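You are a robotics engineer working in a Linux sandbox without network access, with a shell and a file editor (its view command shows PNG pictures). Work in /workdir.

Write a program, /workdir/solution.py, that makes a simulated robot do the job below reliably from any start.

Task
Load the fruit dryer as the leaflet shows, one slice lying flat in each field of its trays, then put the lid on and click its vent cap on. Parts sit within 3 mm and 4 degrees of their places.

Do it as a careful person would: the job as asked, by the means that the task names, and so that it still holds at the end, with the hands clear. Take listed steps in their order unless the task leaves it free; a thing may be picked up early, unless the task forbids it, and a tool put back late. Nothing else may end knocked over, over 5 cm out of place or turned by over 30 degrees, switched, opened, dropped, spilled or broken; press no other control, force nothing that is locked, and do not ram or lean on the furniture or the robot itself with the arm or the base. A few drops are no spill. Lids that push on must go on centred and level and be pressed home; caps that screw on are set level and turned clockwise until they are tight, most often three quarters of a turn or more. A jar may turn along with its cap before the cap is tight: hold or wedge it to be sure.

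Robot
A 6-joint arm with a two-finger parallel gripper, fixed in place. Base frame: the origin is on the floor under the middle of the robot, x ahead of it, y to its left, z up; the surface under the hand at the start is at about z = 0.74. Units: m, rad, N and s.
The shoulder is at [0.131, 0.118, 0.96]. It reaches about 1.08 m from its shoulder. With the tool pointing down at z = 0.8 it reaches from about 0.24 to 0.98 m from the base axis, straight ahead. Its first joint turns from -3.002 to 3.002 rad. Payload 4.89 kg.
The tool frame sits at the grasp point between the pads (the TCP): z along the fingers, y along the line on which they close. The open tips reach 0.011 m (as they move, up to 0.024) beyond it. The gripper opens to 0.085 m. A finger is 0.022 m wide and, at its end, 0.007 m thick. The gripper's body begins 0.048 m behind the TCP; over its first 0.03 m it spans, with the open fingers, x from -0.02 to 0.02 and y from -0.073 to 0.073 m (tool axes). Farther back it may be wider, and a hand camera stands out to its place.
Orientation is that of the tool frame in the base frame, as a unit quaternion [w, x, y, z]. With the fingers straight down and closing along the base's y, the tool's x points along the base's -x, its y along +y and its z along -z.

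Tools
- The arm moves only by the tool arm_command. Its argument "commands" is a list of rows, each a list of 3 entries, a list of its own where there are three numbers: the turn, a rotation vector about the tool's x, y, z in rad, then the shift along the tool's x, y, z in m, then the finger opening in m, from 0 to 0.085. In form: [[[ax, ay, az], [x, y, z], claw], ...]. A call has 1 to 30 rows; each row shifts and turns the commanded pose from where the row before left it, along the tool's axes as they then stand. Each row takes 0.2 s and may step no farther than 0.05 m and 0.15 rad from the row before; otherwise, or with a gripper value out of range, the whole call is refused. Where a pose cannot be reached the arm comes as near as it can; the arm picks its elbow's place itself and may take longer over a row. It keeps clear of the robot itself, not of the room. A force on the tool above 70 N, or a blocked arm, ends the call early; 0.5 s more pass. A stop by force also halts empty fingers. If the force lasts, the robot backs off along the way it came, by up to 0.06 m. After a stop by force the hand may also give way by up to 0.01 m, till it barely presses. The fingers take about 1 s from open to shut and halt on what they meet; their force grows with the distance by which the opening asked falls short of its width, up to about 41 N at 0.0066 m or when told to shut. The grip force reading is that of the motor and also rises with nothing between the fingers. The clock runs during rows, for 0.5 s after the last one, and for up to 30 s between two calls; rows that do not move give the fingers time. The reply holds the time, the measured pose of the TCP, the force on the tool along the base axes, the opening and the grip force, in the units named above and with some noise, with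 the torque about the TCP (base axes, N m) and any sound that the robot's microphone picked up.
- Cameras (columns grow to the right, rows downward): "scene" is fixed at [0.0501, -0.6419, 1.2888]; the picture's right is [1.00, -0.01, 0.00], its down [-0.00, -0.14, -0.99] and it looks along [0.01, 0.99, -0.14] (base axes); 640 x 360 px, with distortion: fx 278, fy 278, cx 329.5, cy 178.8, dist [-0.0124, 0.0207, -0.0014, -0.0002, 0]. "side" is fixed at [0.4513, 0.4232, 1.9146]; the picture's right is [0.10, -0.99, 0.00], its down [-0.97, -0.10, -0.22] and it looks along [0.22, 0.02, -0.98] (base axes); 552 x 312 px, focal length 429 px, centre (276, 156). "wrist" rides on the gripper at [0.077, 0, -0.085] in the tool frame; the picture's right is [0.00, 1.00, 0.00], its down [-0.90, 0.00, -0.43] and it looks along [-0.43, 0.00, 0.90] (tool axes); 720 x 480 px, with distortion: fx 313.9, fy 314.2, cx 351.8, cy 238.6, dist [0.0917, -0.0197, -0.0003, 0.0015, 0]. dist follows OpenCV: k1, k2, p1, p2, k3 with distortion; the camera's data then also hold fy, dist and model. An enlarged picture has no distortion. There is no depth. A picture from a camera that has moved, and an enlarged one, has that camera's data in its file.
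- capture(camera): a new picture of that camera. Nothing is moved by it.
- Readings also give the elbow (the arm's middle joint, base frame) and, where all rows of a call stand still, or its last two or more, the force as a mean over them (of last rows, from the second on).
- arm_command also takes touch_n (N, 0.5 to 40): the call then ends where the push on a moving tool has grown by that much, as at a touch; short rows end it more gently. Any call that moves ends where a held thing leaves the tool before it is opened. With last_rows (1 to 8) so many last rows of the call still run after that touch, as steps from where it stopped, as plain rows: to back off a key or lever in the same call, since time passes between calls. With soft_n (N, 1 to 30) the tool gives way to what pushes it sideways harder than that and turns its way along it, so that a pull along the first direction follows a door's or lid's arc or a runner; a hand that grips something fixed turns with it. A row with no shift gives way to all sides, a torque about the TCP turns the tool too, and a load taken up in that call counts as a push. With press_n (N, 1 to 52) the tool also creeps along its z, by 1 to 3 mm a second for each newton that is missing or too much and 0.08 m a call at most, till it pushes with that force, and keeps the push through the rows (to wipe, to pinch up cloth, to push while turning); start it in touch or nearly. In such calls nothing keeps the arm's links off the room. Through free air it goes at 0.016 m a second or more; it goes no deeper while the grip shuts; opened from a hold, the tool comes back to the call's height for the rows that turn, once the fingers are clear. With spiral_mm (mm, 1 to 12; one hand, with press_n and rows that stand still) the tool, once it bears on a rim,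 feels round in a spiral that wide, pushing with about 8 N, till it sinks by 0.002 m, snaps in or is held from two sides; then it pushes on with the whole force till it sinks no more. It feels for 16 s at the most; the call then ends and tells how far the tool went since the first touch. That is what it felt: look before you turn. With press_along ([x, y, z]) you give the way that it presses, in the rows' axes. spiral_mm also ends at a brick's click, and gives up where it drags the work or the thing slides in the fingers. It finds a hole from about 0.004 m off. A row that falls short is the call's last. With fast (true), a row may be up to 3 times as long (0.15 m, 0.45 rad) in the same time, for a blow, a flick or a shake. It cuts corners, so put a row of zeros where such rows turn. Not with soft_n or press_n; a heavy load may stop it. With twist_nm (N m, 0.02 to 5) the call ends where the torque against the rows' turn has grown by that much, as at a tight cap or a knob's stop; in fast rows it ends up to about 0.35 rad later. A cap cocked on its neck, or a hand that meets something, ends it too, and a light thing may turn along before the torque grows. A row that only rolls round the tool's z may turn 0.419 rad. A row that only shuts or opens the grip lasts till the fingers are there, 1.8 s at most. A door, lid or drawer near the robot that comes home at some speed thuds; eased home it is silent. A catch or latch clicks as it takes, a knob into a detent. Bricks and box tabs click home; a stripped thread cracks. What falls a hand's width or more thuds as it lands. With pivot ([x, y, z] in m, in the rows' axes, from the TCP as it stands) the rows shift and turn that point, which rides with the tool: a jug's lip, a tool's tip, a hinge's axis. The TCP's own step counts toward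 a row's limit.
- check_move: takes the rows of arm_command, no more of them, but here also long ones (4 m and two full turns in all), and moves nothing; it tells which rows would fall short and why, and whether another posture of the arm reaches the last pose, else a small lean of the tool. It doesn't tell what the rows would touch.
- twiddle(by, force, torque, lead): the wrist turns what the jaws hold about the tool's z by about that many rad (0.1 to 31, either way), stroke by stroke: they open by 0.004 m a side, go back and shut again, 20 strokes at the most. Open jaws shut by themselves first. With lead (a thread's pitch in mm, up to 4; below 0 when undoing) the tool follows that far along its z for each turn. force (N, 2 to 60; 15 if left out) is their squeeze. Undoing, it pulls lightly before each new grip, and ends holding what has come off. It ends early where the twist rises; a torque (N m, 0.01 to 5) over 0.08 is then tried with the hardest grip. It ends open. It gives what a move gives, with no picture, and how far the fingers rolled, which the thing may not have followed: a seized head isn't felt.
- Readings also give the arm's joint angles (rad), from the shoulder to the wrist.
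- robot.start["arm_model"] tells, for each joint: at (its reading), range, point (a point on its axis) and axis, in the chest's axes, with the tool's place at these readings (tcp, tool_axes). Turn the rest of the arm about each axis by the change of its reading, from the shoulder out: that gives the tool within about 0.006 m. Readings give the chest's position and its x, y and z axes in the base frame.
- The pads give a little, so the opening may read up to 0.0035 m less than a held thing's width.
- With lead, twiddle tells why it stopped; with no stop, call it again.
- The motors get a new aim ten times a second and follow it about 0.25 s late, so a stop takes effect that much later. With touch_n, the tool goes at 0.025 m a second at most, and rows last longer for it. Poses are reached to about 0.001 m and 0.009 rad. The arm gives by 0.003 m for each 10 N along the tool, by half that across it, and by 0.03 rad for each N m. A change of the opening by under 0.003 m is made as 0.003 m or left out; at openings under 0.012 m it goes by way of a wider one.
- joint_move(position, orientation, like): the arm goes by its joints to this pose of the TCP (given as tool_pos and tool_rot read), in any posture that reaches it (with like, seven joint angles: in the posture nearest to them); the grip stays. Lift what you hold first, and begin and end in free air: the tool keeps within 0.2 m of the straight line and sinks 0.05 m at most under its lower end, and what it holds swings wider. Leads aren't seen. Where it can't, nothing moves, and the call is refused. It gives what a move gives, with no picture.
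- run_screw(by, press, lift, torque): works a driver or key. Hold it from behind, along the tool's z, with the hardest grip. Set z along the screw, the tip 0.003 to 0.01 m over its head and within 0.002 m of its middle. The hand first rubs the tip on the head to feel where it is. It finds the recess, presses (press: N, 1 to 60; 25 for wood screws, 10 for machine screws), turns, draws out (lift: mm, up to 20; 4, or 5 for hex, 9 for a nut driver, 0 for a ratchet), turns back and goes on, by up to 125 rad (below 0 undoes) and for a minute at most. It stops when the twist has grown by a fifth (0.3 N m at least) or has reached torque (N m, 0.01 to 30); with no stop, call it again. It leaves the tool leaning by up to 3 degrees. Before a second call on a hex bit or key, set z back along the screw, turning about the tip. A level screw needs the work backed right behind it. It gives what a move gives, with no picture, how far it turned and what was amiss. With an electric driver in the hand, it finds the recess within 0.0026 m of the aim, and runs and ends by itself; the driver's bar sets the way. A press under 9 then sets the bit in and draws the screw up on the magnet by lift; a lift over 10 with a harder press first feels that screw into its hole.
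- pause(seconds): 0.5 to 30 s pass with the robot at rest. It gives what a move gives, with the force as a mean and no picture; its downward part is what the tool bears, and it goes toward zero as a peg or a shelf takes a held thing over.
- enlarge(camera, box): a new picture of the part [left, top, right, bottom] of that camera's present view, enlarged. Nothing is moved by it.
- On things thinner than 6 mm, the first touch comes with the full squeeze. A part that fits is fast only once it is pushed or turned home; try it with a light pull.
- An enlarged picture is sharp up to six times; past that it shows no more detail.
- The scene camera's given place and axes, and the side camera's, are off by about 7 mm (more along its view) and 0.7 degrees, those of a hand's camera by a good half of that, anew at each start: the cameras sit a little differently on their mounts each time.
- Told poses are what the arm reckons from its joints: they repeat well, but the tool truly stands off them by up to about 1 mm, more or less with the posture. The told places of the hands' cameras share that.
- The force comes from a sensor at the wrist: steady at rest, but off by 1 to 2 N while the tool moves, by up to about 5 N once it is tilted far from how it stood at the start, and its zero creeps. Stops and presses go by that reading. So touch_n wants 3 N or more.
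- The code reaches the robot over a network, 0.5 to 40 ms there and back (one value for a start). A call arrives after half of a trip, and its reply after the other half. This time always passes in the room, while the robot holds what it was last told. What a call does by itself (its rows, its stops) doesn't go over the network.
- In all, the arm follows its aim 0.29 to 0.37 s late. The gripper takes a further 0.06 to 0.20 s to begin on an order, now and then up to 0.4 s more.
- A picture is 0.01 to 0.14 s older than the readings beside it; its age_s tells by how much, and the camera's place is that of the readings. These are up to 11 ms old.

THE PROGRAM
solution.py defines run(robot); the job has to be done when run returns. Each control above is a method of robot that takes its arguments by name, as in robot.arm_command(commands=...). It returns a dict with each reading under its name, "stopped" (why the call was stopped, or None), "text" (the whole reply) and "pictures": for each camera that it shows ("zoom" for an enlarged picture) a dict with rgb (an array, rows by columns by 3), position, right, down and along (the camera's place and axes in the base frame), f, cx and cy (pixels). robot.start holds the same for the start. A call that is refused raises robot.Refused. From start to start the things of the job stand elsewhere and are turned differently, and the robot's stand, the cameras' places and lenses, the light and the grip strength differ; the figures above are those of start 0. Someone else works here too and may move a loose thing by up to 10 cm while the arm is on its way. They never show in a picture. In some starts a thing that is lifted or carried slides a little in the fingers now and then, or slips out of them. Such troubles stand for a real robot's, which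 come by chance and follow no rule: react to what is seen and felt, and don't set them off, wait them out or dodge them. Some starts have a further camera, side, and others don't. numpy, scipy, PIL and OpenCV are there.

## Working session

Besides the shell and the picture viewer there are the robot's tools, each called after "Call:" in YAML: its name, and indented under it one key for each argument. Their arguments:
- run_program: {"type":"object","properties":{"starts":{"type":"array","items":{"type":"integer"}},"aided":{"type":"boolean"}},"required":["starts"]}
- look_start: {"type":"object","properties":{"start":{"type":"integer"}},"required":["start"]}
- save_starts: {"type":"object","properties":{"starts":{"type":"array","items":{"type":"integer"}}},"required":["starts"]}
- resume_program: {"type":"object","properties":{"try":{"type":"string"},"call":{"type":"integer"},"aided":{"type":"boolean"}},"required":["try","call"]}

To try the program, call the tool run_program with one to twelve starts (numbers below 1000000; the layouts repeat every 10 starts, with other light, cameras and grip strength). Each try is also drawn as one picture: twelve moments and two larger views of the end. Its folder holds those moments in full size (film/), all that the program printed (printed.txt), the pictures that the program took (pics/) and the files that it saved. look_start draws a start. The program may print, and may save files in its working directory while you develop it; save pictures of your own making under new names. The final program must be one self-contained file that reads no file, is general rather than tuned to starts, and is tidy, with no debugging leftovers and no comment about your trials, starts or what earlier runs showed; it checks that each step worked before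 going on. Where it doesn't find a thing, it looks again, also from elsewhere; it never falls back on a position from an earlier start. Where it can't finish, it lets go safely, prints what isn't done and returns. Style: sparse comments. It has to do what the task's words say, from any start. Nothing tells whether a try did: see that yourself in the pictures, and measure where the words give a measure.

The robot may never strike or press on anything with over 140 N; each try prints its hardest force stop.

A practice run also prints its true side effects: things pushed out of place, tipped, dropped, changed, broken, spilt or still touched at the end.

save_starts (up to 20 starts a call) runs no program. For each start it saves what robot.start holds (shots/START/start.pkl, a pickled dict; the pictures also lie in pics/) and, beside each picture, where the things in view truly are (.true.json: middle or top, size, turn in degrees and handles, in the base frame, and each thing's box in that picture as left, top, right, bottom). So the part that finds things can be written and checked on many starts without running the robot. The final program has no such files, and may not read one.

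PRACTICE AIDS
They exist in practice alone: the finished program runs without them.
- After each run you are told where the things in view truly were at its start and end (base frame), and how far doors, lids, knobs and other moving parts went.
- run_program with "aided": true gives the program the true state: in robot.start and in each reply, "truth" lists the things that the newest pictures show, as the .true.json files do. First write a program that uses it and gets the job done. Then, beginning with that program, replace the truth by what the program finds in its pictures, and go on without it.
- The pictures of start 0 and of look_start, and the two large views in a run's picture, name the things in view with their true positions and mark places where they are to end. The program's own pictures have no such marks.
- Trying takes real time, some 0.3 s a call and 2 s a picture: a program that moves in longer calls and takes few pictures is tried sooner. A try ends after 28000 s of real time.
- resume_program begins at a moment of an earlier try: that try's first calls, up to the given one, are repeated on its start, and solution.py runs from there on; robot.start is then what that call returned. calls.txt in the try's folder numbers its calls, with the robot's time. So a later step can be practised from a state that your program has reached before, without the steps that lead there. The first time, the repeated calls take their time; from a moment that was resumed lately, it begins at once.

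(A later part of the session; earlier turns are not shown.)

```bash
cd /workdir && wc -l src/*.py && cat build.py && cat src/a_geo.py src/b_vis.py
```

```text
  226 src/a_geo.py
  349 src/b_vis.py
  135 src/c_arm.py
   62 src/d_things.py
  178 src/e_hunt.py
  244 src/f_bench.py
  575 src/g_job.py
 1769 total
import sys,glob
src=''.join(open(f).read() for f in sorted(glob.glob('src/[a-y]_*.py'))).rstrip()+'\n'
open('core.py','w').write(src)
extra=''.join(open(f).read() for f in sys.argv[1:])
open('solution.py','w').write(src+extra)
"""Loads the fruit dryer as its leaflet shows, by the hand camera and by touch.

A part's frame lies in the middle of its underside, x along its long side.
The dryer's y points away from its knob. Poses are 4 x 4 matrices.
"""
from collections import Counter, namedtuple
from copy import copy
from itertools import groupby, product

import cv2
import numpy as np
from scipy.ndimage import gaussian_filter1d
from scipy.spatial.transform import Rotation

HALF_LENGTH, HALF_WIDTH = 0.118, 0.082
BASE_HEIGHT, TRAY_PITCH, LIP = 0.058, 0.028, 0.005
FLOOR, RIB_TOP, SPINE_TOP = 0.009, 0.014, 0.026
RIB_AT, SLAT_PITCH, SPINE_WIDTH, WALL_WIDTH = 0.037, 0.00925, 0.005, 0.007
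FRAME_TOP, GLASS_TOP, NECK_TOP, NECK_RADIUS, NECK_BORE = 0.016, 0.018, 0.036, 0.014, 0.011
CAP_RADIUS, CAP_HEIGHT = 0.019, 0.020
BOARD_HEIGHT, SLICE_HEIGHT = 0.012, 0.010
SLICE_RADIUS = {'pineapple': 0.029, 'orange': 0.028, 'kiwi': 0.023}

BACK_ROW = [(x, 0.039) for x in (-0.074, 0.0, 0.074)]
FRONT_ROW = [(x, -0.039) for x in (-0.074, 0.0, 0.074)]
LEAFLET = [
    dict.fromkeys(BACK_ROW + FRONT_ROW, 'pineapple'),
    {**dict.fromkeys(BACK_ROW, 'orange'), **dict.fromkeys(FRONT_ROW, 'kiwi')},
]

OPEN = 0.085
UP = np.array([0.0, 0.0, 1.0])


class Mishap(Exception):
    """A step went wrong; it may be tried again after a new look."""


# ---------------------------------------------------------------- geometry

def frame(position, rotation=np.eye(3)):
    pose = np.eye(4)
    pose[:3, :3], pose[:3, 3] = rotation, position
    return pose


def turn(vector):
    return cv2.Rodrigues(np.asarray(vector, float))[0]


def turn_vector(rotation):
    return Rotation.from_matrix(rotation).as_rotvec()


def level(position, yaw=0.0):
    return frame(position, turn(yaw * UP))


def carry(pose, points):
    return np.asarray(points) @ pose[:3, :3].T + pose[:3, 3]


def carry_all(poses, points):
    return np.einsum('nij,mj->nmi', poses[:, :3, :3], points, optimize=True) + poses[:, None, :3, 3]


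def shifted(pose, shift):
    return frame(pose[:3, 3] + shift, pose[:3, :3])


def altered(pose, change):
    return frame(pose[:3, 3] + change[:3], turn(change[3:6]) @ pose[:3, :3])


def change_to(goal, pose):
    return np.r_[goal[:3, 3] - pose[:3, 3], turn_vector(goal[:3, :3] @ pose[:3, :3].T)]


def raised(pose, height):
    return shifted(pose, height * UP)


def at_height(pose, z):
    return raised(pose, z - pose[2, 3])


def heading(angle):
    return np.array([np.cos(angle), np.sin(angle), 0.0])


def wrap(angle, period=2 * np.pi):
    return (angle + period / 2) % period - period / 2


def yaw_of(pose):
    return np.arctan2(pose[1, 0], pose[0, 0])


def bearing_of(pose):
    return np.arctan2(pose[1, 3], pose[0, 3])


def range_of(pose):
    return np.hypot(*pose[:2, 3])


def tilt_of(pose):
    return np.arccos(np.clip(pose[2, 2], -1, 1))


def apart(a, b):
    return np.hypot(*(a[:2, 3] - b[:2, 3]))


def alike(pose, other):
    """Of the two ways to read a half-turn symmetric part, the one nearer to other."""
    return pose if pose[:3, 0] @ other[:3, 0] >= 0 else pose @ level((0, 0, 0), np.pi)


def rings(radii, heights, count=24):
    return np.array([r * heading(a) + z * UP for z in heights for r in radii
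                     for a in np.arange(count) * 2 * np.pi / count])


def pointing(yaw, lean=0.0):
    """Fingers down, the camera looking along yaw, the tips leaning that way too."""
    return turn(yaw * UP) @ turn([0, -lean, 0]) @ np.diag([-1.0, 1.0, -1.0])


def tip_length(width):
    return np.interp(width, [0.007, 0.025, 0.0464, 0.0585, 0.0665, 0.085],
                     [0.0235, 0.0232, 0.021, 0.0189, 0.0168, 0.0102])


def hand_hulls(width):
    """Convex pieces of the fingers and the palm, in the tool frame."""
    inner, tip = width / 2, tip_length(width)
    pieces = [
        [(0.011, inner, inner + 0.0065, tip), (0.011, inner, inner + 0.0065, tip - 0.038)],
        [(0.0075, inner, inner + 0.012, tip - 0.004), (0.0075, inner, inner + 0.014, tip - 0.036)],
        [(0.019, inner - 0.001, inner + 0.016, tip - 0.038),
         (0.019, inner - 0.004, inner + 0.037, tip - 0.048),
         (0.019, 0.008, 0.066 + inner / 6, -0.075)],
        [(0.030, 0.0, 0.036, -0.066), (0.038, 0.0, 0.066, -0.1)],
    ]
    return [np.array([(sx * x, side * y, z) for x, near, far, z in piece
                      for y in (near, far) for sx in (-1, 1)])
            for piece in pieces for side in (-1, 1)]


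def hand_points(width):
    camera = np.array(list(product((0.05, 0.105), (-0.025, 0.025), (-0.065, -0.12))))
    box = np.array(list(product((-0.04, -0.07), (-0.025, 0.025), (-0.078, -0.125))))
    points = [rings([0.046], np.linspace(-0.078, -0.2, 8))]
    for hull in hand_hulls(width) + [camera, box]:
        first, second = np.triu_indices(len(hull))
        points += [hull[first] + share * (hull[second] - hull[first]) for share in (0, 1 / 3, 2 / 3)]
    return np.unique(np.vstack(points).round(4), axis=0)


def lowest_of(tool):
    return carry(tool, hand_points(OPEN))[:, 2].min()


Block = namedtuple('Block', 'pose half_x half_y height corner', defaults=[0.0])


def clearance(points, blocks):
    """The least distance from the points to the blocks; negative inside one."""
    least = np.inf
    for block in blocks:
        local = carry(np.linalg.inv(block.pose), points)
        out = np.abs(local[:, :2]) - (block.half_x, block.half_y) + block.corner
        beside = np.hypot(*np.maximum(out, 0).T) + np.minimum(out.max(1), 0) - block.corner
        least = min(least, np.maximum(beside, local[:, 2] - block.height).min())
    return least


def part_block(pose, height):
    return Block(pose, HALF_LENGTH, HALF_WIDTH, height, 0.008)


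def round_block(pose, radius, height):
    return Block(pose, radius, radius, height, radius)


def tray_blocks(pose):
    rim, wall = TRAY_PITCH + LIP, WALL_WIDTH / 2
    blocks = [part_block(pose, FLOOR), Block(pose, HALF_LENGTH, SPINE_WIDTH / 2, SPINE_TOP)]
    for side in (-1, 1):
        blocks += [Block(pose @ level((side * (HALF_LENGTH - wall), 0, 0)), wall, HALF_WIDTH, rim),
                   Block(pose @ level((0, side * (HALF_WIDTH - wall), 0)), HALF_LENGTH, wall, rim),
                   Block(pose @ level((side * RIB_AT, 0, 0)), 0.0015, HALF_WIDTH, RIB_TOP)]
    return blocks


def top_of(block):
    return block.pose[2, 3] + block.height


class Relief:
    """A map of the heights of the table and of the blocks on it, each widened by a margin."""

    CELL, CELLS = 0.002, 1500

    def __init__(self, table, blocks, margin=0.0):
        self.map = np.full((self.CELLS, self.CELLS), table, np.float32)
        ways = rings([1.0], [0.0], 32) @ turn(0.1 * UP)
        for block in sorted(blocks, key=top_of):
            corners = np.sign(ways) * (block.half_x - block.corner, block.half_y - block.corner, 0)
            rim = carry(block.pose, corners + (block.corner + margin) * ways)
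            cv2.fillConvexPoly(self.map, self.cells(rim), float(top_of(block)))

    def cells(self, points):
        return np.clip(points[..., :2] / self.CELL + self.CELLS / 2 + 0.5, 0, self.CELLS - 1).astype(np.int32)

    def depth(self, points):
        """How far the points lie under the surface."""
        cells = self.cells(points)
        return self.map[cells[..., 1], cells[..., 0]] - points[..., 2]

    def hides(self, points, eye):
        sight = (eye - points) / np.maximum(eye[2] - points[..., 2:], 0.1)
        return np.any([self.depth(points + rise * sight) > 0 for rise in (0.012, 0.03, 0.06)], axis=0)


# ---------------------------------------------------------------- the parts' edges

# An edge's cue is how the Lab colour changes across it, outward; ANY takes any change.
LIGHTER, DARKER, ANY = (1, 0, 0), (-1, 0, 0), (0, 0, 0)
ALWAYS, FACING, AVERTED = (-9, 9), (0.1, 9), (-9, 0.1)


def edges(points, normals, z, cue, slant=ALWAYS, reach=1.0):
    """Rows of point, normal, cue, the slants of view that show it, and its search limit."""
    return np.array([[*point, z, *normal, 0, *cue, *slant, reach]
                     for point, normal in zip(points, normals)], float)


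def bar(axis, at, side, half, z, cue, step=0.005, **options):
    along = np.linspace(-half, half, int(2 * half / step) + 1)
    order = slice(None, None, -1 if axis else 1)
    return edges([(at, t)[order] for t in along], [(side, 0)[order]] * len(along), z, cue, **options)


def outline(inset, z, cue, **options):
    half = (HALF_LENGTH - inset, HALF_WIDTH - inset)
    return np.vstack([bar(axis, side * half[axis], side, half[1 - axis] - 0.009, z, cue, 0.003, **options)
                      for axis in (0, 1) for side in (-1, 1)])


def circle(radius, z, cue, count=60, **options):
    normals = np.array([heading(a)[:2] for a in np.arange(count) * 2 * np.pi / count])
    return edges(radius * normals, normals, z, cue, **options)


GRILLE = np.vstack([circle(r, BASE_HEIGHT, ANY) for r in np.arange(0.008, 0.056, 0.002)])
BASE = np.vstack(
    [outline(0.010, BASE_HEIGHT, DARKER, slant=(-9, 0.45)),
     outline(0.007, BASE_HEIGHT + LIP, DARKER, slant=(0.75, 9))]
    + [circle(r + step, BASE_HEIGHT + 0.0005, cue, 40, reach=0.0035)
       for r in (0.028, 0.044, 0.052) for step, cue in ((0, DARKER), (0.004, LIGHTER))])
TRAY_RIM = np.vstack([outline(WALL_WIDTH, TRAY_PITCH + LIP, LIGHTER),
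                      outline(0, TRAY_PITCH, DARKER, slant=(-0.9, 0.03))])
TRAY = np.vstack(
    [TRAY_RIM, outline(0, 0, DARKER, slant=(0.03, 9), reach=0.02)]
    + [bar(0, k * SLAT_PITCH + side * 0.0023, side, 0.06, FLOOR, DARKER, 0.017, slant=(-9, 0.2), reach=0.02)
       for k in range(-11, 12) if abs(k) != 4 for side in (-1, 1)]
    + [bar(1, side * SPINE_WIDTH / 2, side, 0.1, SPINE_TOP, ANY, slant=AVERTED, reach=0.003) for side in (-1, 1)])
TRAY_ENDS = TRAY_RIM[TRAY_RIM[:, 3] != 0]
RIB_FEET = np.array(list(product((-RIB_AT, RIB_AT), np.outer((-1, 1), np.linspace(0.012, 0.065, 12)).flat, [FLOOR])))
LID_FRAME = np.vstack([outline(0, FRAME_TOP, (0, 0.3, 1)), outline(0.005, FRAME_TOP, (0, -0.3, -1))])
NECK = np.vstack([circle(NECK_BORE, NECK_TOP, LIGHTER, 90, slant=AVERTED),
                  circle(NECK_BORE, NECK_TOP, ANY, 45, slant=FACING, reach=0.02),
                  circle(NECK_RADIUS, NECK_TOP, ANY, 45, slant=AVERTED, reach=0.003)])
LID = np.vstack([NECK, outline(0, FRAME_TOP, ANY, slant=(-9, 0.03)), outline(0, 0, ANY, slant=(0.03, 9)),
                 outline(0.005, FRAME_TOP, ANY, slant=(-0.1, 9), reach=0.02),
                 outline(0.003, 0, ANY, slant=(-9, -0.2), reach=0.02)])
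CAP = np.vstack([circle(CAP_RADIUS, CAP_HEIGHT, (0, 1, 0.3), slant=(-9, 0)),
                 circle(CAP_RADIUS, 0, (0, 1, 0.3), slant=(0, 9))])
SLICE_OUTLINES = {fruit: circle(SLICE_RADIUS[fruit], SLICE_HEIGHT, cue) for fruit, cue in
                  (('pineapple', (0, 0, -1)), ('orange', (0, -0.7, -0.7)), ('kiwi', (0, 0.7, -0.7)))}
SLICES = {
    'pineapple': np.vstack([circle(0.0287, SLICE_HEIGHT, (0, 0, -1), slant=AVERTED),
                            circle(0.009, SLICE_HEIGHT, (0.9, 0, 0.4), 36),
                            circle(0.0283, 0, (0, 0, -1), slant=(0.42, 9), reach=0.02)]),
    'orange': np.vstack([circle(0.0233, SLICE_HEIGHT, (0.6, -0.6, -0.5)),
                         circle(0.0263, SLICE_HEIGHT, (-0.8, 0.6, 0), reach=0.02)]),
    'kiwi': np.vstack([circle(0.0224, SLICE_HEIGHT, (0, 1, 0)),
                       circle(0.007, SLICE_HEIGHT, (-0.8, -0.6, 0), 24, reach=0.02)]),
}
# The cap with its side in deep shade, and an orange slice from below.
OTHER_LOOKS = {
    'cap': np.vstack([CAP[CAP[:, 2] > 0], circle(CAP_RADIUS - 0.0004, CAP_HEIGHT, ANY, slant=(0, 9))]),
    'orange': SLICES['orange'] * np.r_[0.97, 0.97, [1] * 10],
}
# The least and the greatest hue, and the least richness, of a tint.
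COLOURS = {'orange': (30, 73, 0.55), 'pineapple': (63, 93, 0.3), 'kiwi': (93, 135, 0.3), 'cap': (140, 220, 0.35)}

# How far a pose may be from its guess: x, y, z, then turns about them.
LYING = np.array([0.02, 0.02, 0.0003, 0.002, 0.002, 0.2])
LOOSE = np.array([0.02, 0.02, 0.02, 0.2, 0.2, 0.2])


# ---------------------------------------------------------------- vision

def tool_pose(reply):
    w, x, y, z = reply['tool_rot']
    return frame(reply['tool_pos'], Rotation.from_quat([x, y, z, w]).as_matrix())


def camera_pose(picture):
    axes = np.column_stack([picture[name] for name in ('right', 'down', 'along')])
    return frame(picture['position'], Rotation.from_matrix(axes).as_matrix())


class View:
    """One picture of the hand camera."""

    def __init__(self, reply, mount, balance):
        picture = reply['pictures']['wrist']
        self.tool, self.told = tool_pose(reply), camera_pose(picture)
        self.pose = self.told @ mount
        self.focal = np.array([picture['f'], picture.get('fy', picture['f'])])
        self.centre = np.array([picture['cx'], picture['cy']])
        self.dist = picture.get('dist', np.zeros(5))
        rgb = picture['rgb'].astype(np.float32) * np.float32(balance)
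        self.clear = np.zeros(rgb.shape[:2], np.uint8)
        self.clear[3:-3, 3:-3] = 1
        for hull in hand_hulls(reply['width']):
            self.hide(carry(self.tool, hull))
        self.rgb = rgb * np.float32(0.6 / max(np.percentile(rgb[self.clear > 0].mean(1), 85), 1))
        self.lab = cv2.cvtColor(np.clip(self.rgb, 0, 1), cv2.COLOR_RGB2Lab)
        smooth = cv2.GaussianBlur(self.lab, (0, 0), 0.8)
        self.slopes = [cv2.Sobel(smooth, cv2.CV_32F, dx, 1 - dx, scale=1 / 8) for dx in (1, 0)]

    def project(self, points, pose=None):
        pose = self.pose if pose is None else pose
        local = (points - pose[:3, 3]) @ pose[:3, :3]
        x, y = np.moveaxis(local[..., :2] / np.maximum(local[..., 2:], 1e-3), -1, 0)
        k1, k2, p1, p2, k3 = self.dist
        r2 = np.minimum(x * x + y * y, 2.5)
        gain = 1 + r2 * (k1 + r2 * (k2 + r2 * k3))
        bent = np.stack([x * gain + 2 * p1 * x * y + p2 * (r2 + 2 * x * x),
                         y * gain + 2 * p2 * x * y + p1 * (r2 + 2 * y * y)], -1)
        return np.clip(bent * self.focal + self.centre, -5000, 5000)

    def coloured(self, kind, share=1.0):
        """Where the picture has the hue of a fruit or of the cap, and that share of its richness."""
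        red, yellow = np.moveaxis(tint(cv2.GaussianBlur(self.rgb, (0, 0), 1)), -1, 0)
        least, most, richness = COLOURS[kind]
        hue = np.degrees(np.arctan2(yellow, red)) % 360
        return (hue > least) & (hue < most) & (np.hypot(red, yellow) > share * richness)

    def without_fruit(self):
        flesh = np.any([self.coloured(fruit) for fruit in SLICES], axis=0).astype(np.uint8)
        flesh = cv2.morphologyEx(flesh, cv2.MORPH_OPEN, np.ones((7, 7)))
        view = copy(self)
        view.clear = self.clear * (1 - cv2.dilate(flesh, np.ones((7, 7))))
        return view

    def hide(self, points):
        first, second = np.triu_indices(len(points))
        pixels = self.project((points[first] + points[second]) / 2)
        hull = cv2.convexHull(pixels.round().astype(np.int32))
        cv2.fillConvexPoly(self.clear, hull, 0)
        cv2.polylines(self.clear, [hull], True, 0, 5)

    @staticmethod
    def sample(image, pixels):
        grid = pixels.astype(np.float32)
        if not grid.size:
            return np.zeros(grid.shape[:-1] + image.shape[2:], image.dtype)
        if grid.ndim == 2:
            return cv2.remap(image, grid[None], None, cv2.INTER_LINEAR)[0]
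        return cv2.remap(image, grid, None, cv2.INTER_LINEAR)

    def shows(self, points):
        return self.sample(self.clear, self.project(np.atleast_2d(points))) > 0

    def colour(self, points):
        """The colours at those of the points that are in view."""
        return self.sample(self.rgb, self.project(points))[self.shows(points)]

    def strips(self, model, pose, reach, count):
        """The strength of an edge along a short line across each visible edge point."""
        model = model[model[:, 11] >= reach]
        points, normals, axis = carry(pose, model[:, :3]), model[:, 3:6] @ pose[:3, :3].T, pose[:3, 2]
        eye = self.pose[:3, 3] - points
        slant = (eye * normals).sum(1) / np.maximum(eye @ axis, 1e-3)
        seen = (slant >= model[:, 9]) & (slant < model[:, 10]) & self.shows(points)
        model, points, normals = model[seen], points[seen], normals[seen]
        pixels = self.project(points)
        along = self.project(points + 1e-3 * np.cross(axis, normals)) - pixels
        along /= np.linalg.norm(along, axis=1, keepdims=True) + 1e-9
        across = along[:, ::-1] * (1, -1)
        scale = ((self.project(points + 1e-3 * normals) - pixels) * across).sum(1) * 1e3
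        across *= np.sign(scale)[:, None]
        step = np.maximum(np.abs(scale) * reach, 2) / (count // 2)
        grid = pixels[:, None] + np.outer(step, np.arange(count) - count // 2)[..., None] * across[:, None]
        slope = sum(self.sample(image, grid + shift * along[:, None]) * across[:, None, i:i + 1]
                    for i, image in enumerate(self.slopes) for shift in (-1.5, 0, 1.5)) / 3
        cue = model[:, None, 6:9]
        strength = np.where(cue.any(2), (slope * cue).sum(2), np.linalg.norm(slope, axis=2))
        return Trace(model, pixels, across), step, strength * self.sample(self.clear, grid)

    def trace(self, model, pose, reach):
        """The edge points found within reach, and the plain ones looked for."""
        line, step, strength = self.strips(model, pose, reach, 21)
        middle = strength[:, 1:-1]
        peak = (middle >= strength[:, :-2]) & (middle > strength[:, 2:]) & (middle > 0.6)
        rank = peak * np.sqrt(np.abs(middle)) * (1 - 0.5 * np.linspace(-0.9, 0.9, 19) ** 2)
        found = np.flatnonzero(rank.any(1))
        best = rank[found].argmax(1) + 1
        before, top, after = (strength[found, best + k] for k in (-1, 0, 1))
        offset = step[found] * (best - 10 + (before - after) / (2 * (before - 2 * top + after)))
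        pixels = line.pixels[found] + offset[:, None] * line.across[found]
        return Trace(line.model[found], pixels, line.across[found]), line.model[line.model[:, 11] == 1]

    def misfit(self, trace, pose, camera=None):
        return ((self.project(carry(pose, trace.model[:, :3]), camera) - trace.pixels) * trace.across).sum(1)

    def plan(self, z, around, span, cell):
        """The picture laid on the plane at height z, and where it shows that plane."""
        steps = np.arange(-int(span / cell) * 2, int(span / cell) * 2) * cell / 2 + cell / 4
        x, y = np.meshgrid(around[0] + steps, around[1] + steps, indexing='ij')
        pixels = self.project(np.dstack([x, y, np.full_like(x, z)]))
        lab, clear = (cv2.resize(self.sample(image, pixels), None, fx=0.5, fy=0.5, interpolation=cv2.INTER_AREA)
                      for image in (self.lab, self.clear))
        return lab, cv2.erode(clear, np.ones((5, 5))), np.array(around[:2]) + steps[0] + cell / 4

    def scan(self, model, z, yaws=(0.0,), around=None, within=0.4, count=4):
        """Level poses at height z where the model's edges fit best, with their scores."""
        cell, top = 0.002, np.median(model[:, 2])
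        if around is None:
            around = self.pose[:3, 3] + self.pose[:3, 2] * 0.6 * (self.pose[2, 3] - z)
        half = int(np.hypot(*model[:, :2].T).max() / cell) + 2
        lab, clear, origin = self.plan(z + top, around, within + half * cell, cell)
        lab = cv2.GaussianBlur(lab, (0, 0), 0.6)
        dx, dy = (cv2.Sobel(lab, cv2.CV_32F, 1 - i, i, scale=1 / 8) for i in (1, 0))
        cue = model[0, 6:9]
        if cue.any():
            first, second = (d @ np.float32(cue) for d in (dx, dy))
            size = np.hypot(first, second) + 1.0
        else:
            first, second = (dx * dx - dy * dy).sum(2), 2 * (dx * dy).sum(2)
            size = (dx * dx + dy * dy).sum(2) + 1.0
        fields = [field * clear / size for field in (first, second)]
        best, best_yaw = np.full(clear.shape, -1.0), np.zeros(clear.shape)
        for yaw in yaws:
            cells = tuple((carry(level((0, 0, 0), yaw), model[:, :3])[:, :2] / cell + half).round().astype(int).T)
            angle = (np.arctan2(model[:, 4], model[:, 3]) + yaw) * (1 if cue.any() else 2)
            sign = np.sign(model[:, 6:9] @ cue) if cue.any() else 1
            score = 0
            for field, part in zip(fields, (np.cos(angle), np.sin(angle))):
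                kernel = np.zeros((2 * half + 1,) * 2, np.float32)
                np.add.at(kernel, cells, sign * part / len(model))
                score = score + cv2.filter2D(field, -1, kernel, borderType=cv2.BORDER_CONSTANT)
            best_yaw[score > best] = yaw
            best = np.maximum(best, score)
        best[:half] = best[-half:] = best[:, :half] = best[:, -half:] = -1
        places = []
        for _ in range(count):
            row, column = np.unravel_index(best.argmax(), best.shape)
            place = (*(origin + cell * np.array([row, column])), z)
            places.append((best[row, column], level(place, best_yaw[row, column])))
            cv2.circle(best, (int(column), int(row)), half // 2, -1, -1)
        return places


Trace = namedtuple('Trace', 'model pixels across')
Fit = namedtuple('Fit', 'pose support spread')


def slopes_of(function, values):
    errors = function(values)
    steps = 1e-6 * np.eye(len(values))
    return errors, np.column_stack([(function(values + step) - errors) / 1e-6 for step in steps])


def search(view, model, guess, leeway, reach):
    """The best of many poses within reach of the guess, by rounds of drawing and picking."""
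    line, step, strength = view.strips(model, guess, reach, 61)
    if len(step) < 8:
        return guess
    _, slopes = slopes_of(lambda change: view.misfit(line, altered(guess, change)) / step, np.zeros(6))
    spread = np.minimum(leeway, 18 / (np.abs(slopes).max(0) + 1e-9))
    worth = np.pad(np.maximum(strength, 0) / (np.abs(strength) + 1.5), ((0, 0), (1, 1)))
    random, best = np.random.default_rng(0), np.zeros((1, 6))
    for blur, scatter in ((2.5, 1.0), (2.0, 0.4), (1.5, 0.2), (1.0, 0.1), (0.7, 0.05)):
        draws = best[random.integers(len(best), size=1200)] + scatter * spread * random.normal(size=(1200, 6))
        draws = np.vstack([best, draws])
        cells = np.clip(draws @ slopes.T + 31.5, 0, 62).astype(int)
        score = gaussian_filter1d(worth, blur)[np.arange(len(step)), cells].mean(1)
        best = draws[np.argsort(0.002 * ((draws / leeway) ** 2).sum(1) - score)[:30]]
    return altered(guess, best[0])


def solve(misfit, values, leeway, softnesses):
    """Least squares in pixels that heeds errors less the more they exceed the softness."""
    for softness in softnesses:
        errors, slopes = slopes_of(misfit, values)
        weighted = slopes.T * min(4.0, 200 / len(errors)) / (1 + (errors / softness) ** 2)
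        information = weighted @ slopes + np.diag(leeway ** -2.0)
        values = values - np.linalg.solve(information, weighted @ errors + values / leeway ** 2)
    return values, np.linalg.inv(information)


def fit(view, model, guess, leeway, reach=0.006):
    """The pose near the guess that lays the model's edges on those in the view."""
    change = change_to(search(view, model, guess, leeway, reach) if reach > 0.003 else guess, guess)
    for reach in (0.003, 0.002, 0.0012):
        trace, sought = view.trace(model, altered(guess, change), reach)
        if min(len(trace.model), len(sought)) < 8:
            return Fit(guess, 0.0, np.inf)
        change, variance = solve(lambda values: view.misfit(trace, altered(guess, values)), change, leeway,
                                 np.maximum(reach * np.array([600, 400, 250, 250]), 0.6))
    pose = altered(guess, change)
    distance = np.linalg.norm(carry(pose, trace.model[:, :3]) - view.pose[:3, 3], axis=1)
    close = np.abs(view.misfit(trace, pose)) < np.maximum(1, 0.0006 * view.focal[0] / distance)
    met = trace.model[close & (trace.model[:, 11] == 1)]
    met, sought = ((rows[:, 3:5] @ [(1, -1, 0, 0), (0, 0, 1, -1)] > 0.7).sum(0) for rows in (met, sought))
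    weakest = min(met[sought >= 8] / sought[sought >= 8], default=0)
    return Fit(pose, (2 * met.sum() / sought.sum() + weakest) / 3, np.sqrt(np.linalg.eigvalsh(variance[:2, :2]).max()))


def tint(colours):
    """Logarithms of red over green and of green over blue."""
    return -np.diff(np.log(np.maximum(colours, 0) + 0.02), axis=-1)


def teal(colours):
    """The share of the colours that are those of the knob and the cap."""
    red, yellow = tint(colours).T
    return ((red < -0.35) & (np.abs(yellow) < 0.3)).sum() / max(len(colours), 30)


def slatted(view, pose):
    """The share of a tray's floor where the slats are lighter than the gaps beside them."""
    slats = np.array([(k * SLAT_PITCH, side * y, FLOOR) for k in range(-10, 11) if abs(k) != 4
                      for y in np.linspace(0.02, 0.06, 5) for side in (-1, 1)])
    slat, left, right = (view.sample(view.lab, view.project(carry(pose, slats + (shift, 0, 0))))[:, 0]
                         for shift in (0, SLAT_PITCH / 2, -SLAT_PITCH / 2))
    shown = view.shows(carry(pose, slats))
    return (shown & (slat > np.maximum(left, right) + 2)).sum() / max(shown.sum(), 150)


def in_step(view, pose):
    """How well a tray's dark ribs and its ends, which unlike the slats do not repeat, fit the view."""
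    points = [carry(pose, RIB_FEET + shift) for shift in (0.002 * UP, (SLAT_PITCH, 0, 0), (-SLAT_PITCH, 0, 0))]
    shown = np.all([view.shows(some) for some in points], axis=0)
    rib, left, right = (view.sample(view.lab, view.project(some))[:, 0] for some in points)
    trace, sought = view.trace(TRAY_ENDS, pose, 0.002)
    return ((shown & (rib < 0.85 * np.maximum(left, right))).sum() / max(shown.sum(), 16)
            + (np.abs(view.misfit(trace, pose)) < 2).sum() / max(len(sought), 30))


def roughness(view, pose):
    """How fast the lightness typically changes within a part's outline."""
    points = carry(pose, list(product(np.linspace(-0.095, 0.095, 24), np.linspace(-0.06, 0.06, 16), [0.008])))
    pixels = view.project(points[view.shows(points)])
    return np.median(np.r_[np.hypot(*(view.sample(image, pixels)[:, 0] for image in view.slopes)), 9])


def has_flesh(view, fruit, pose):
    """Whether the colour there, leaving out glare, is that of the fruit."""
    tints = tint(view.colour(carry(pose, rings((0.013, 0.016, 0.019), [SLICE_HEIGHT]))))
    if len(tints) < 30:
        return False
    richness = np.hypot(*tints.T)
    red, yellow = np.median(tints[richness >= np.median(richness)], axis=0)
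    least, most, _ = COLOURS[fruit]
    return np.hypot(red, yellow) > 0.2 and least < np.degrees(np.arctan2(yellow, red)) < most
```

```bash
cd /workdir && cat src/c_arm.py src/d_things.py
```

```text
# ---------------------------------------------------------------- the arm

FIRST_JOINT = np.array([0.06, 0.0, 0.0])
SIDE_STEP, ARM_LENGTH, WRIST_LINK, HAND_LENGTH = 0.1333, 0.805, 0.0997, 0.2422
ROLL_LIMIT = 2.98
TOUCH = 4.0


def still(opening):
    return [[0, 0, 0], [0, 0, 0], float(opening)]


class Arm:
    """Straight moves of the tool, with the latest readings."""

    def __init__(self, robot):
        self.robot, self.reply = robot, robot.start
        self.aim, self.opening = self.pose, min(self.width, OPEN)
        self.shoulder = robot.start['chest position'] + FIRST_JOINT
        self.heard_snap = False

    @property
    def pose(self):
        return tool_pose(self.reply)

    @property
    def width(self):
        return self.reply['width']

    @property
    def felt_slip(self):
        return 'left the tool' in (self.reply['stopped'] or '')

    def posture(self, pose):
        """How far the arm has to stretch for a pose, and how far its last joint rolls."""
        wrist = pose[:3, 3] - HAND_LENGTH * pose[:3, 2] - self.shoulder
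        swing = np.arctan2(wrist[1], wrist[0]) - np.arcsin(SIDE_STEP / max(np.hypot(*wrist[:2]), SIDE_STEP))
        side = heading(swing + np.pi / 2)
        link = np.cross(pose[:3, 2], side)
        link /= np.linalg.norm(link)
        stretch = np.linalg.norm(wrist - SIDE_STEP * side - WRIST_LINK * link)
        return stretch, np.arctan2(link @ pose[:3, 1], -link @ pose[:3, 0])

    def reaches(self, *poses):
        return all(0.25 < stretch < ARM_LENGTH and abs(roll) < ROLL_LIMIT
                   for stretch, roll in map(self.posture, poses))

    def drawn_in(self, pose):
        for _ in range(30):
            if self.posture(pose)[0] > ARM_LENGTH:
                pose = shifted(pose, -0.005 * heading(bearing_of(pose)))
        return pose

    def line(self, start, goal, step):
        """The poses after the start up to the goal, rolling the way that the last joint can go."""
        roll = self.posture(goal)[1] - self.posture(start)[1]
        roll = UP * roll * (abs(roll) > 2)
        change = change_to(goal @ frame((0, 0, 0), turn(-roll)), start)
        angle = np.linalg.norm(change[3:]) + np.linalg.norm(roll)
        count = int(max(np.linalg.norm(change[:3]) / step, angle / 0.14)) + 1
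        return [altered(start, change * share) @ frame((0, 0, 0), turn(roll * share))
                for share in np.arange(1, count + 1) / count]

    def command(self, rows, **options):
        try:
            self.reply = self.robot.arm_command(commands=rows, **options)
        except self.robot.Refused as refusal:
            self.reply = {**self.reply, 'stopped': f'refused, {refusal}', 'text': ''}
        self.heard_snap |= 'heard: snap' in self.reply['text']

    def move(self, *goals, step=0.045, **options):
        """Goes through the goals, by one length of step or one for each. Tells whether it got there."""
        poses = [self.aim]
        for goal, length in zip(goals, np.broadcast_to(step, len(goals))):
            poses += self.line(poses[-1], goal, length) + [goal] * int(length > 0.02)
        steps = [np.linalg.inv(before) @ after for before, after in zip(poses, poses[1:])]
        rows = [[turn_vector(s[:3, :3]).tolist(), s[:3, 3].tolist(), float(self.opening)] for s in steps]
        for first in range(0, len(rows), 30):
            self.command(rows[first:first + 30], **options)
            if self.reply['stopped']:
                self.aim = self.pose
                return False
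        error = change_to(self.pose, goals[-1])
        if np.linalg.norm(error * (1, 1, 1, 0.15, 0.15, 0.15)) > 0.01:
            self.aim = self.pose
            return False
        self.aim = altered(goals[-1], 0.3 * error)
        return True

    def travel(self, goal, height):
        """Up to the height, across, and down to the goal."""
        start, end = (self.drawn_in(raised(pose, max(height - 0.024 - lowest_of(pose), height - pose[2, 3], 0)))
                      for pose in (self.aim, goal))
        detour = [self.drawn_in(pose) for pose in self.line(start, end, 0.06) if self.posture(pose)[0] > ARM_LENGTH]
        path = [start, *detour, end, goal]
        path = [pose for before, pose in zip([self.aim] + path, path)
                if np.abs(change_to(pose, before)).max() > 1e-4]
        if path and not self.move(*path):
            raise Mishap(f'a move was cut short: {self.reply["stopped"] or "out of reach"}')

    def lower(self, goal, beyond=0.0):
        """Down to the goal, or that far beyond it, until a touch. Tells the height left over."""
        height = self.aim[2, 3] - goal[2, 3]
        stages = [(raised(goal, rise), 0.005) for rise in (height - 0.01, 0.007) if 0.007 <= rise < height]
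        goals, steps = zip(*stages, (raised(goal, -beyond), 0.0012 if beyond else 0.002))
        self.move(*goals, step=steps, touch_n=TOUCH)
        return self.pose[2, 3] - goal[2, 3]

    def lift(self, height):
        self.move(self.drawn_in(raised(self.aim, height)), step=0.01 if height < 0.05 else 0.02)

    def feel_in(self, force):
        """Presses down, circling, until what the hand holds sinks onto its seat."""
        self.command([still(self.opening)] * 3, press_n=force, press_along=(-self.pose[2, :3]).tolist(), spiral_mm=4)
        self.aim = self.pose

    def grip(self, *openings):
        self.opening = openings[-1]
        self.command([still(each) for each in openings])
        if self.reply['stopped']:
            self.rest()

    def grip_softly(self, opening):
        """Closes by steps and lets the jaws come to rest. Tells whether they meet anything."""
        self.grip(opening + 0.0062, opening + 0.0031, opening, opening, opening)
        for _ in range(3):
            if self.reply['gripper_force'] > 9:
                self.rest()
        return self.reply['gripper_force'] > 0.4 or self.width > opening + 0.0005

    def rest(self):
        self.reply = self.robot.pause(seconds=1.0)
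        self.aim = self.pose


# ---------------------------------------------------------------- the loose things

# outline: edges to scan for; edges: to fit; support: the share of them that has to be found;
# floor and contact: the heights that the finger tips stay above and that the pads aim at;
# thickness: between the pads; play: the gap a side.
Kind = namedtuple('Kind', 'outline edges support height radius floor contact thickness play')
KINDS = {
    'tray': Kind(TRAY_RIM, TRAY, 0.6, TRAY_PITCH + LIP, None, FLOOR + 0.0015, 0.019, SPINE_WIDTH, 0.012),
    'lid': Kind(LID_FRAME, LID, 0.6, GLASS_TOP, None, GLASS_TOP + 0.0005, 0.028, 2 * NECK_RADIUS, 0.009),
    'cap': Kind(CAP, CAP, 0.6, CAP_HEIGHT, CAP_RADIUS, 0.0, 0.012, 2 * CAP_RADIUS, 0.009),
    **{fruit: Kind(SLICE_OUTLINES[fruit], SLICES[fruit], 0.65 if fruit == 'pineapple' else 0.5, SLICE_HEIGHT,
                   radius, 0.0012, 0.007, 2 * radius - 0.0028, 0.0075)
       for fruit, radius in SLICE_RADIUS.items()},
}


def blocks_of(kind, pose):
    if kind == 'tray':
        return tray_blocks(pose)
    if kind == 'lid':
        return [part_block(pose, GLASS_TOP), round_block(pose, NECK_RADIUS, NECK_TOP)]
    return [round_block(pose, KINDS[kind].radius, KINDS[kind].height)]


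def body_of(kind):
    """Points on those faces of a thing that may come to bear on something."""
    shape = KINDS[kind]
    if shape.radius:
        return np.vstack([rings([shape.radius], (0, shape.height), 16), rings([shape.radius / 2], [0], 6)])
    return np.array(list(product(np.linspace(-1, 1, 9) * (HALF_LENGTH - 0.002),
                                 np.linspace(-1, 1, 7) * (HALF_WIDTH - 0.002), [0])))


def measure(view, kind, guess, leeway, reach=0.006, squeezed=False):
    """The pose of a thing of this kind near the guess, or None if there is none."""
    if KINDS[kind].radius:
        leeway = leeway * (1, 1, 1, 1, 1, 0.001)
    if kind == 'tray':
        view = view.without_fruit()
    fits = [fit(view, KINDS[kind].edges * np.r_[1, narrowed, [1] * 10], guess, leeway, reach)
            for narrowed in ((0.99, 0.96) if squeezed else (1,))]
    if kind in OTHER_LOOKS and fits[0].support < 0.9:
        fits.append(fit(view, OTHER_LOOKS[kind], guess, leeway, reach))
    found = max(fits, key=lambda each: each.support)
    if kind == 'tray' and found.support > 0.25:
        slip = max(SLAT_PITCH * np.arange(-3, 4),
                   key=lambda slip: in_step(view, found.pose @ level((slip, 0, 0))) - 0.2 * bool(slip))
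        if slip:
            found = fit(view, TRAY, found.pose @ level((slip, 0, 0)), leeway, 0.003)
        if in_step(view, found.pose) < 0.6:
            return None
        if found.support > 0.3 and slatted(view, found.pose) > 0.85:
            return found.pose
    if found.support < (0.68 if squeezed else KINDS[kind].support) or found.spread > 0.003:
        return None
    if kind in SLICES and not has_flesh(view, kind, found.pose):
        return None
    if kind == 'cap' and teal(view.colour(carry(found.pose, rings((0.012, 0.016), [CAP_HEIGHT])))) < 0.4:
        return None
    return found.pose
```

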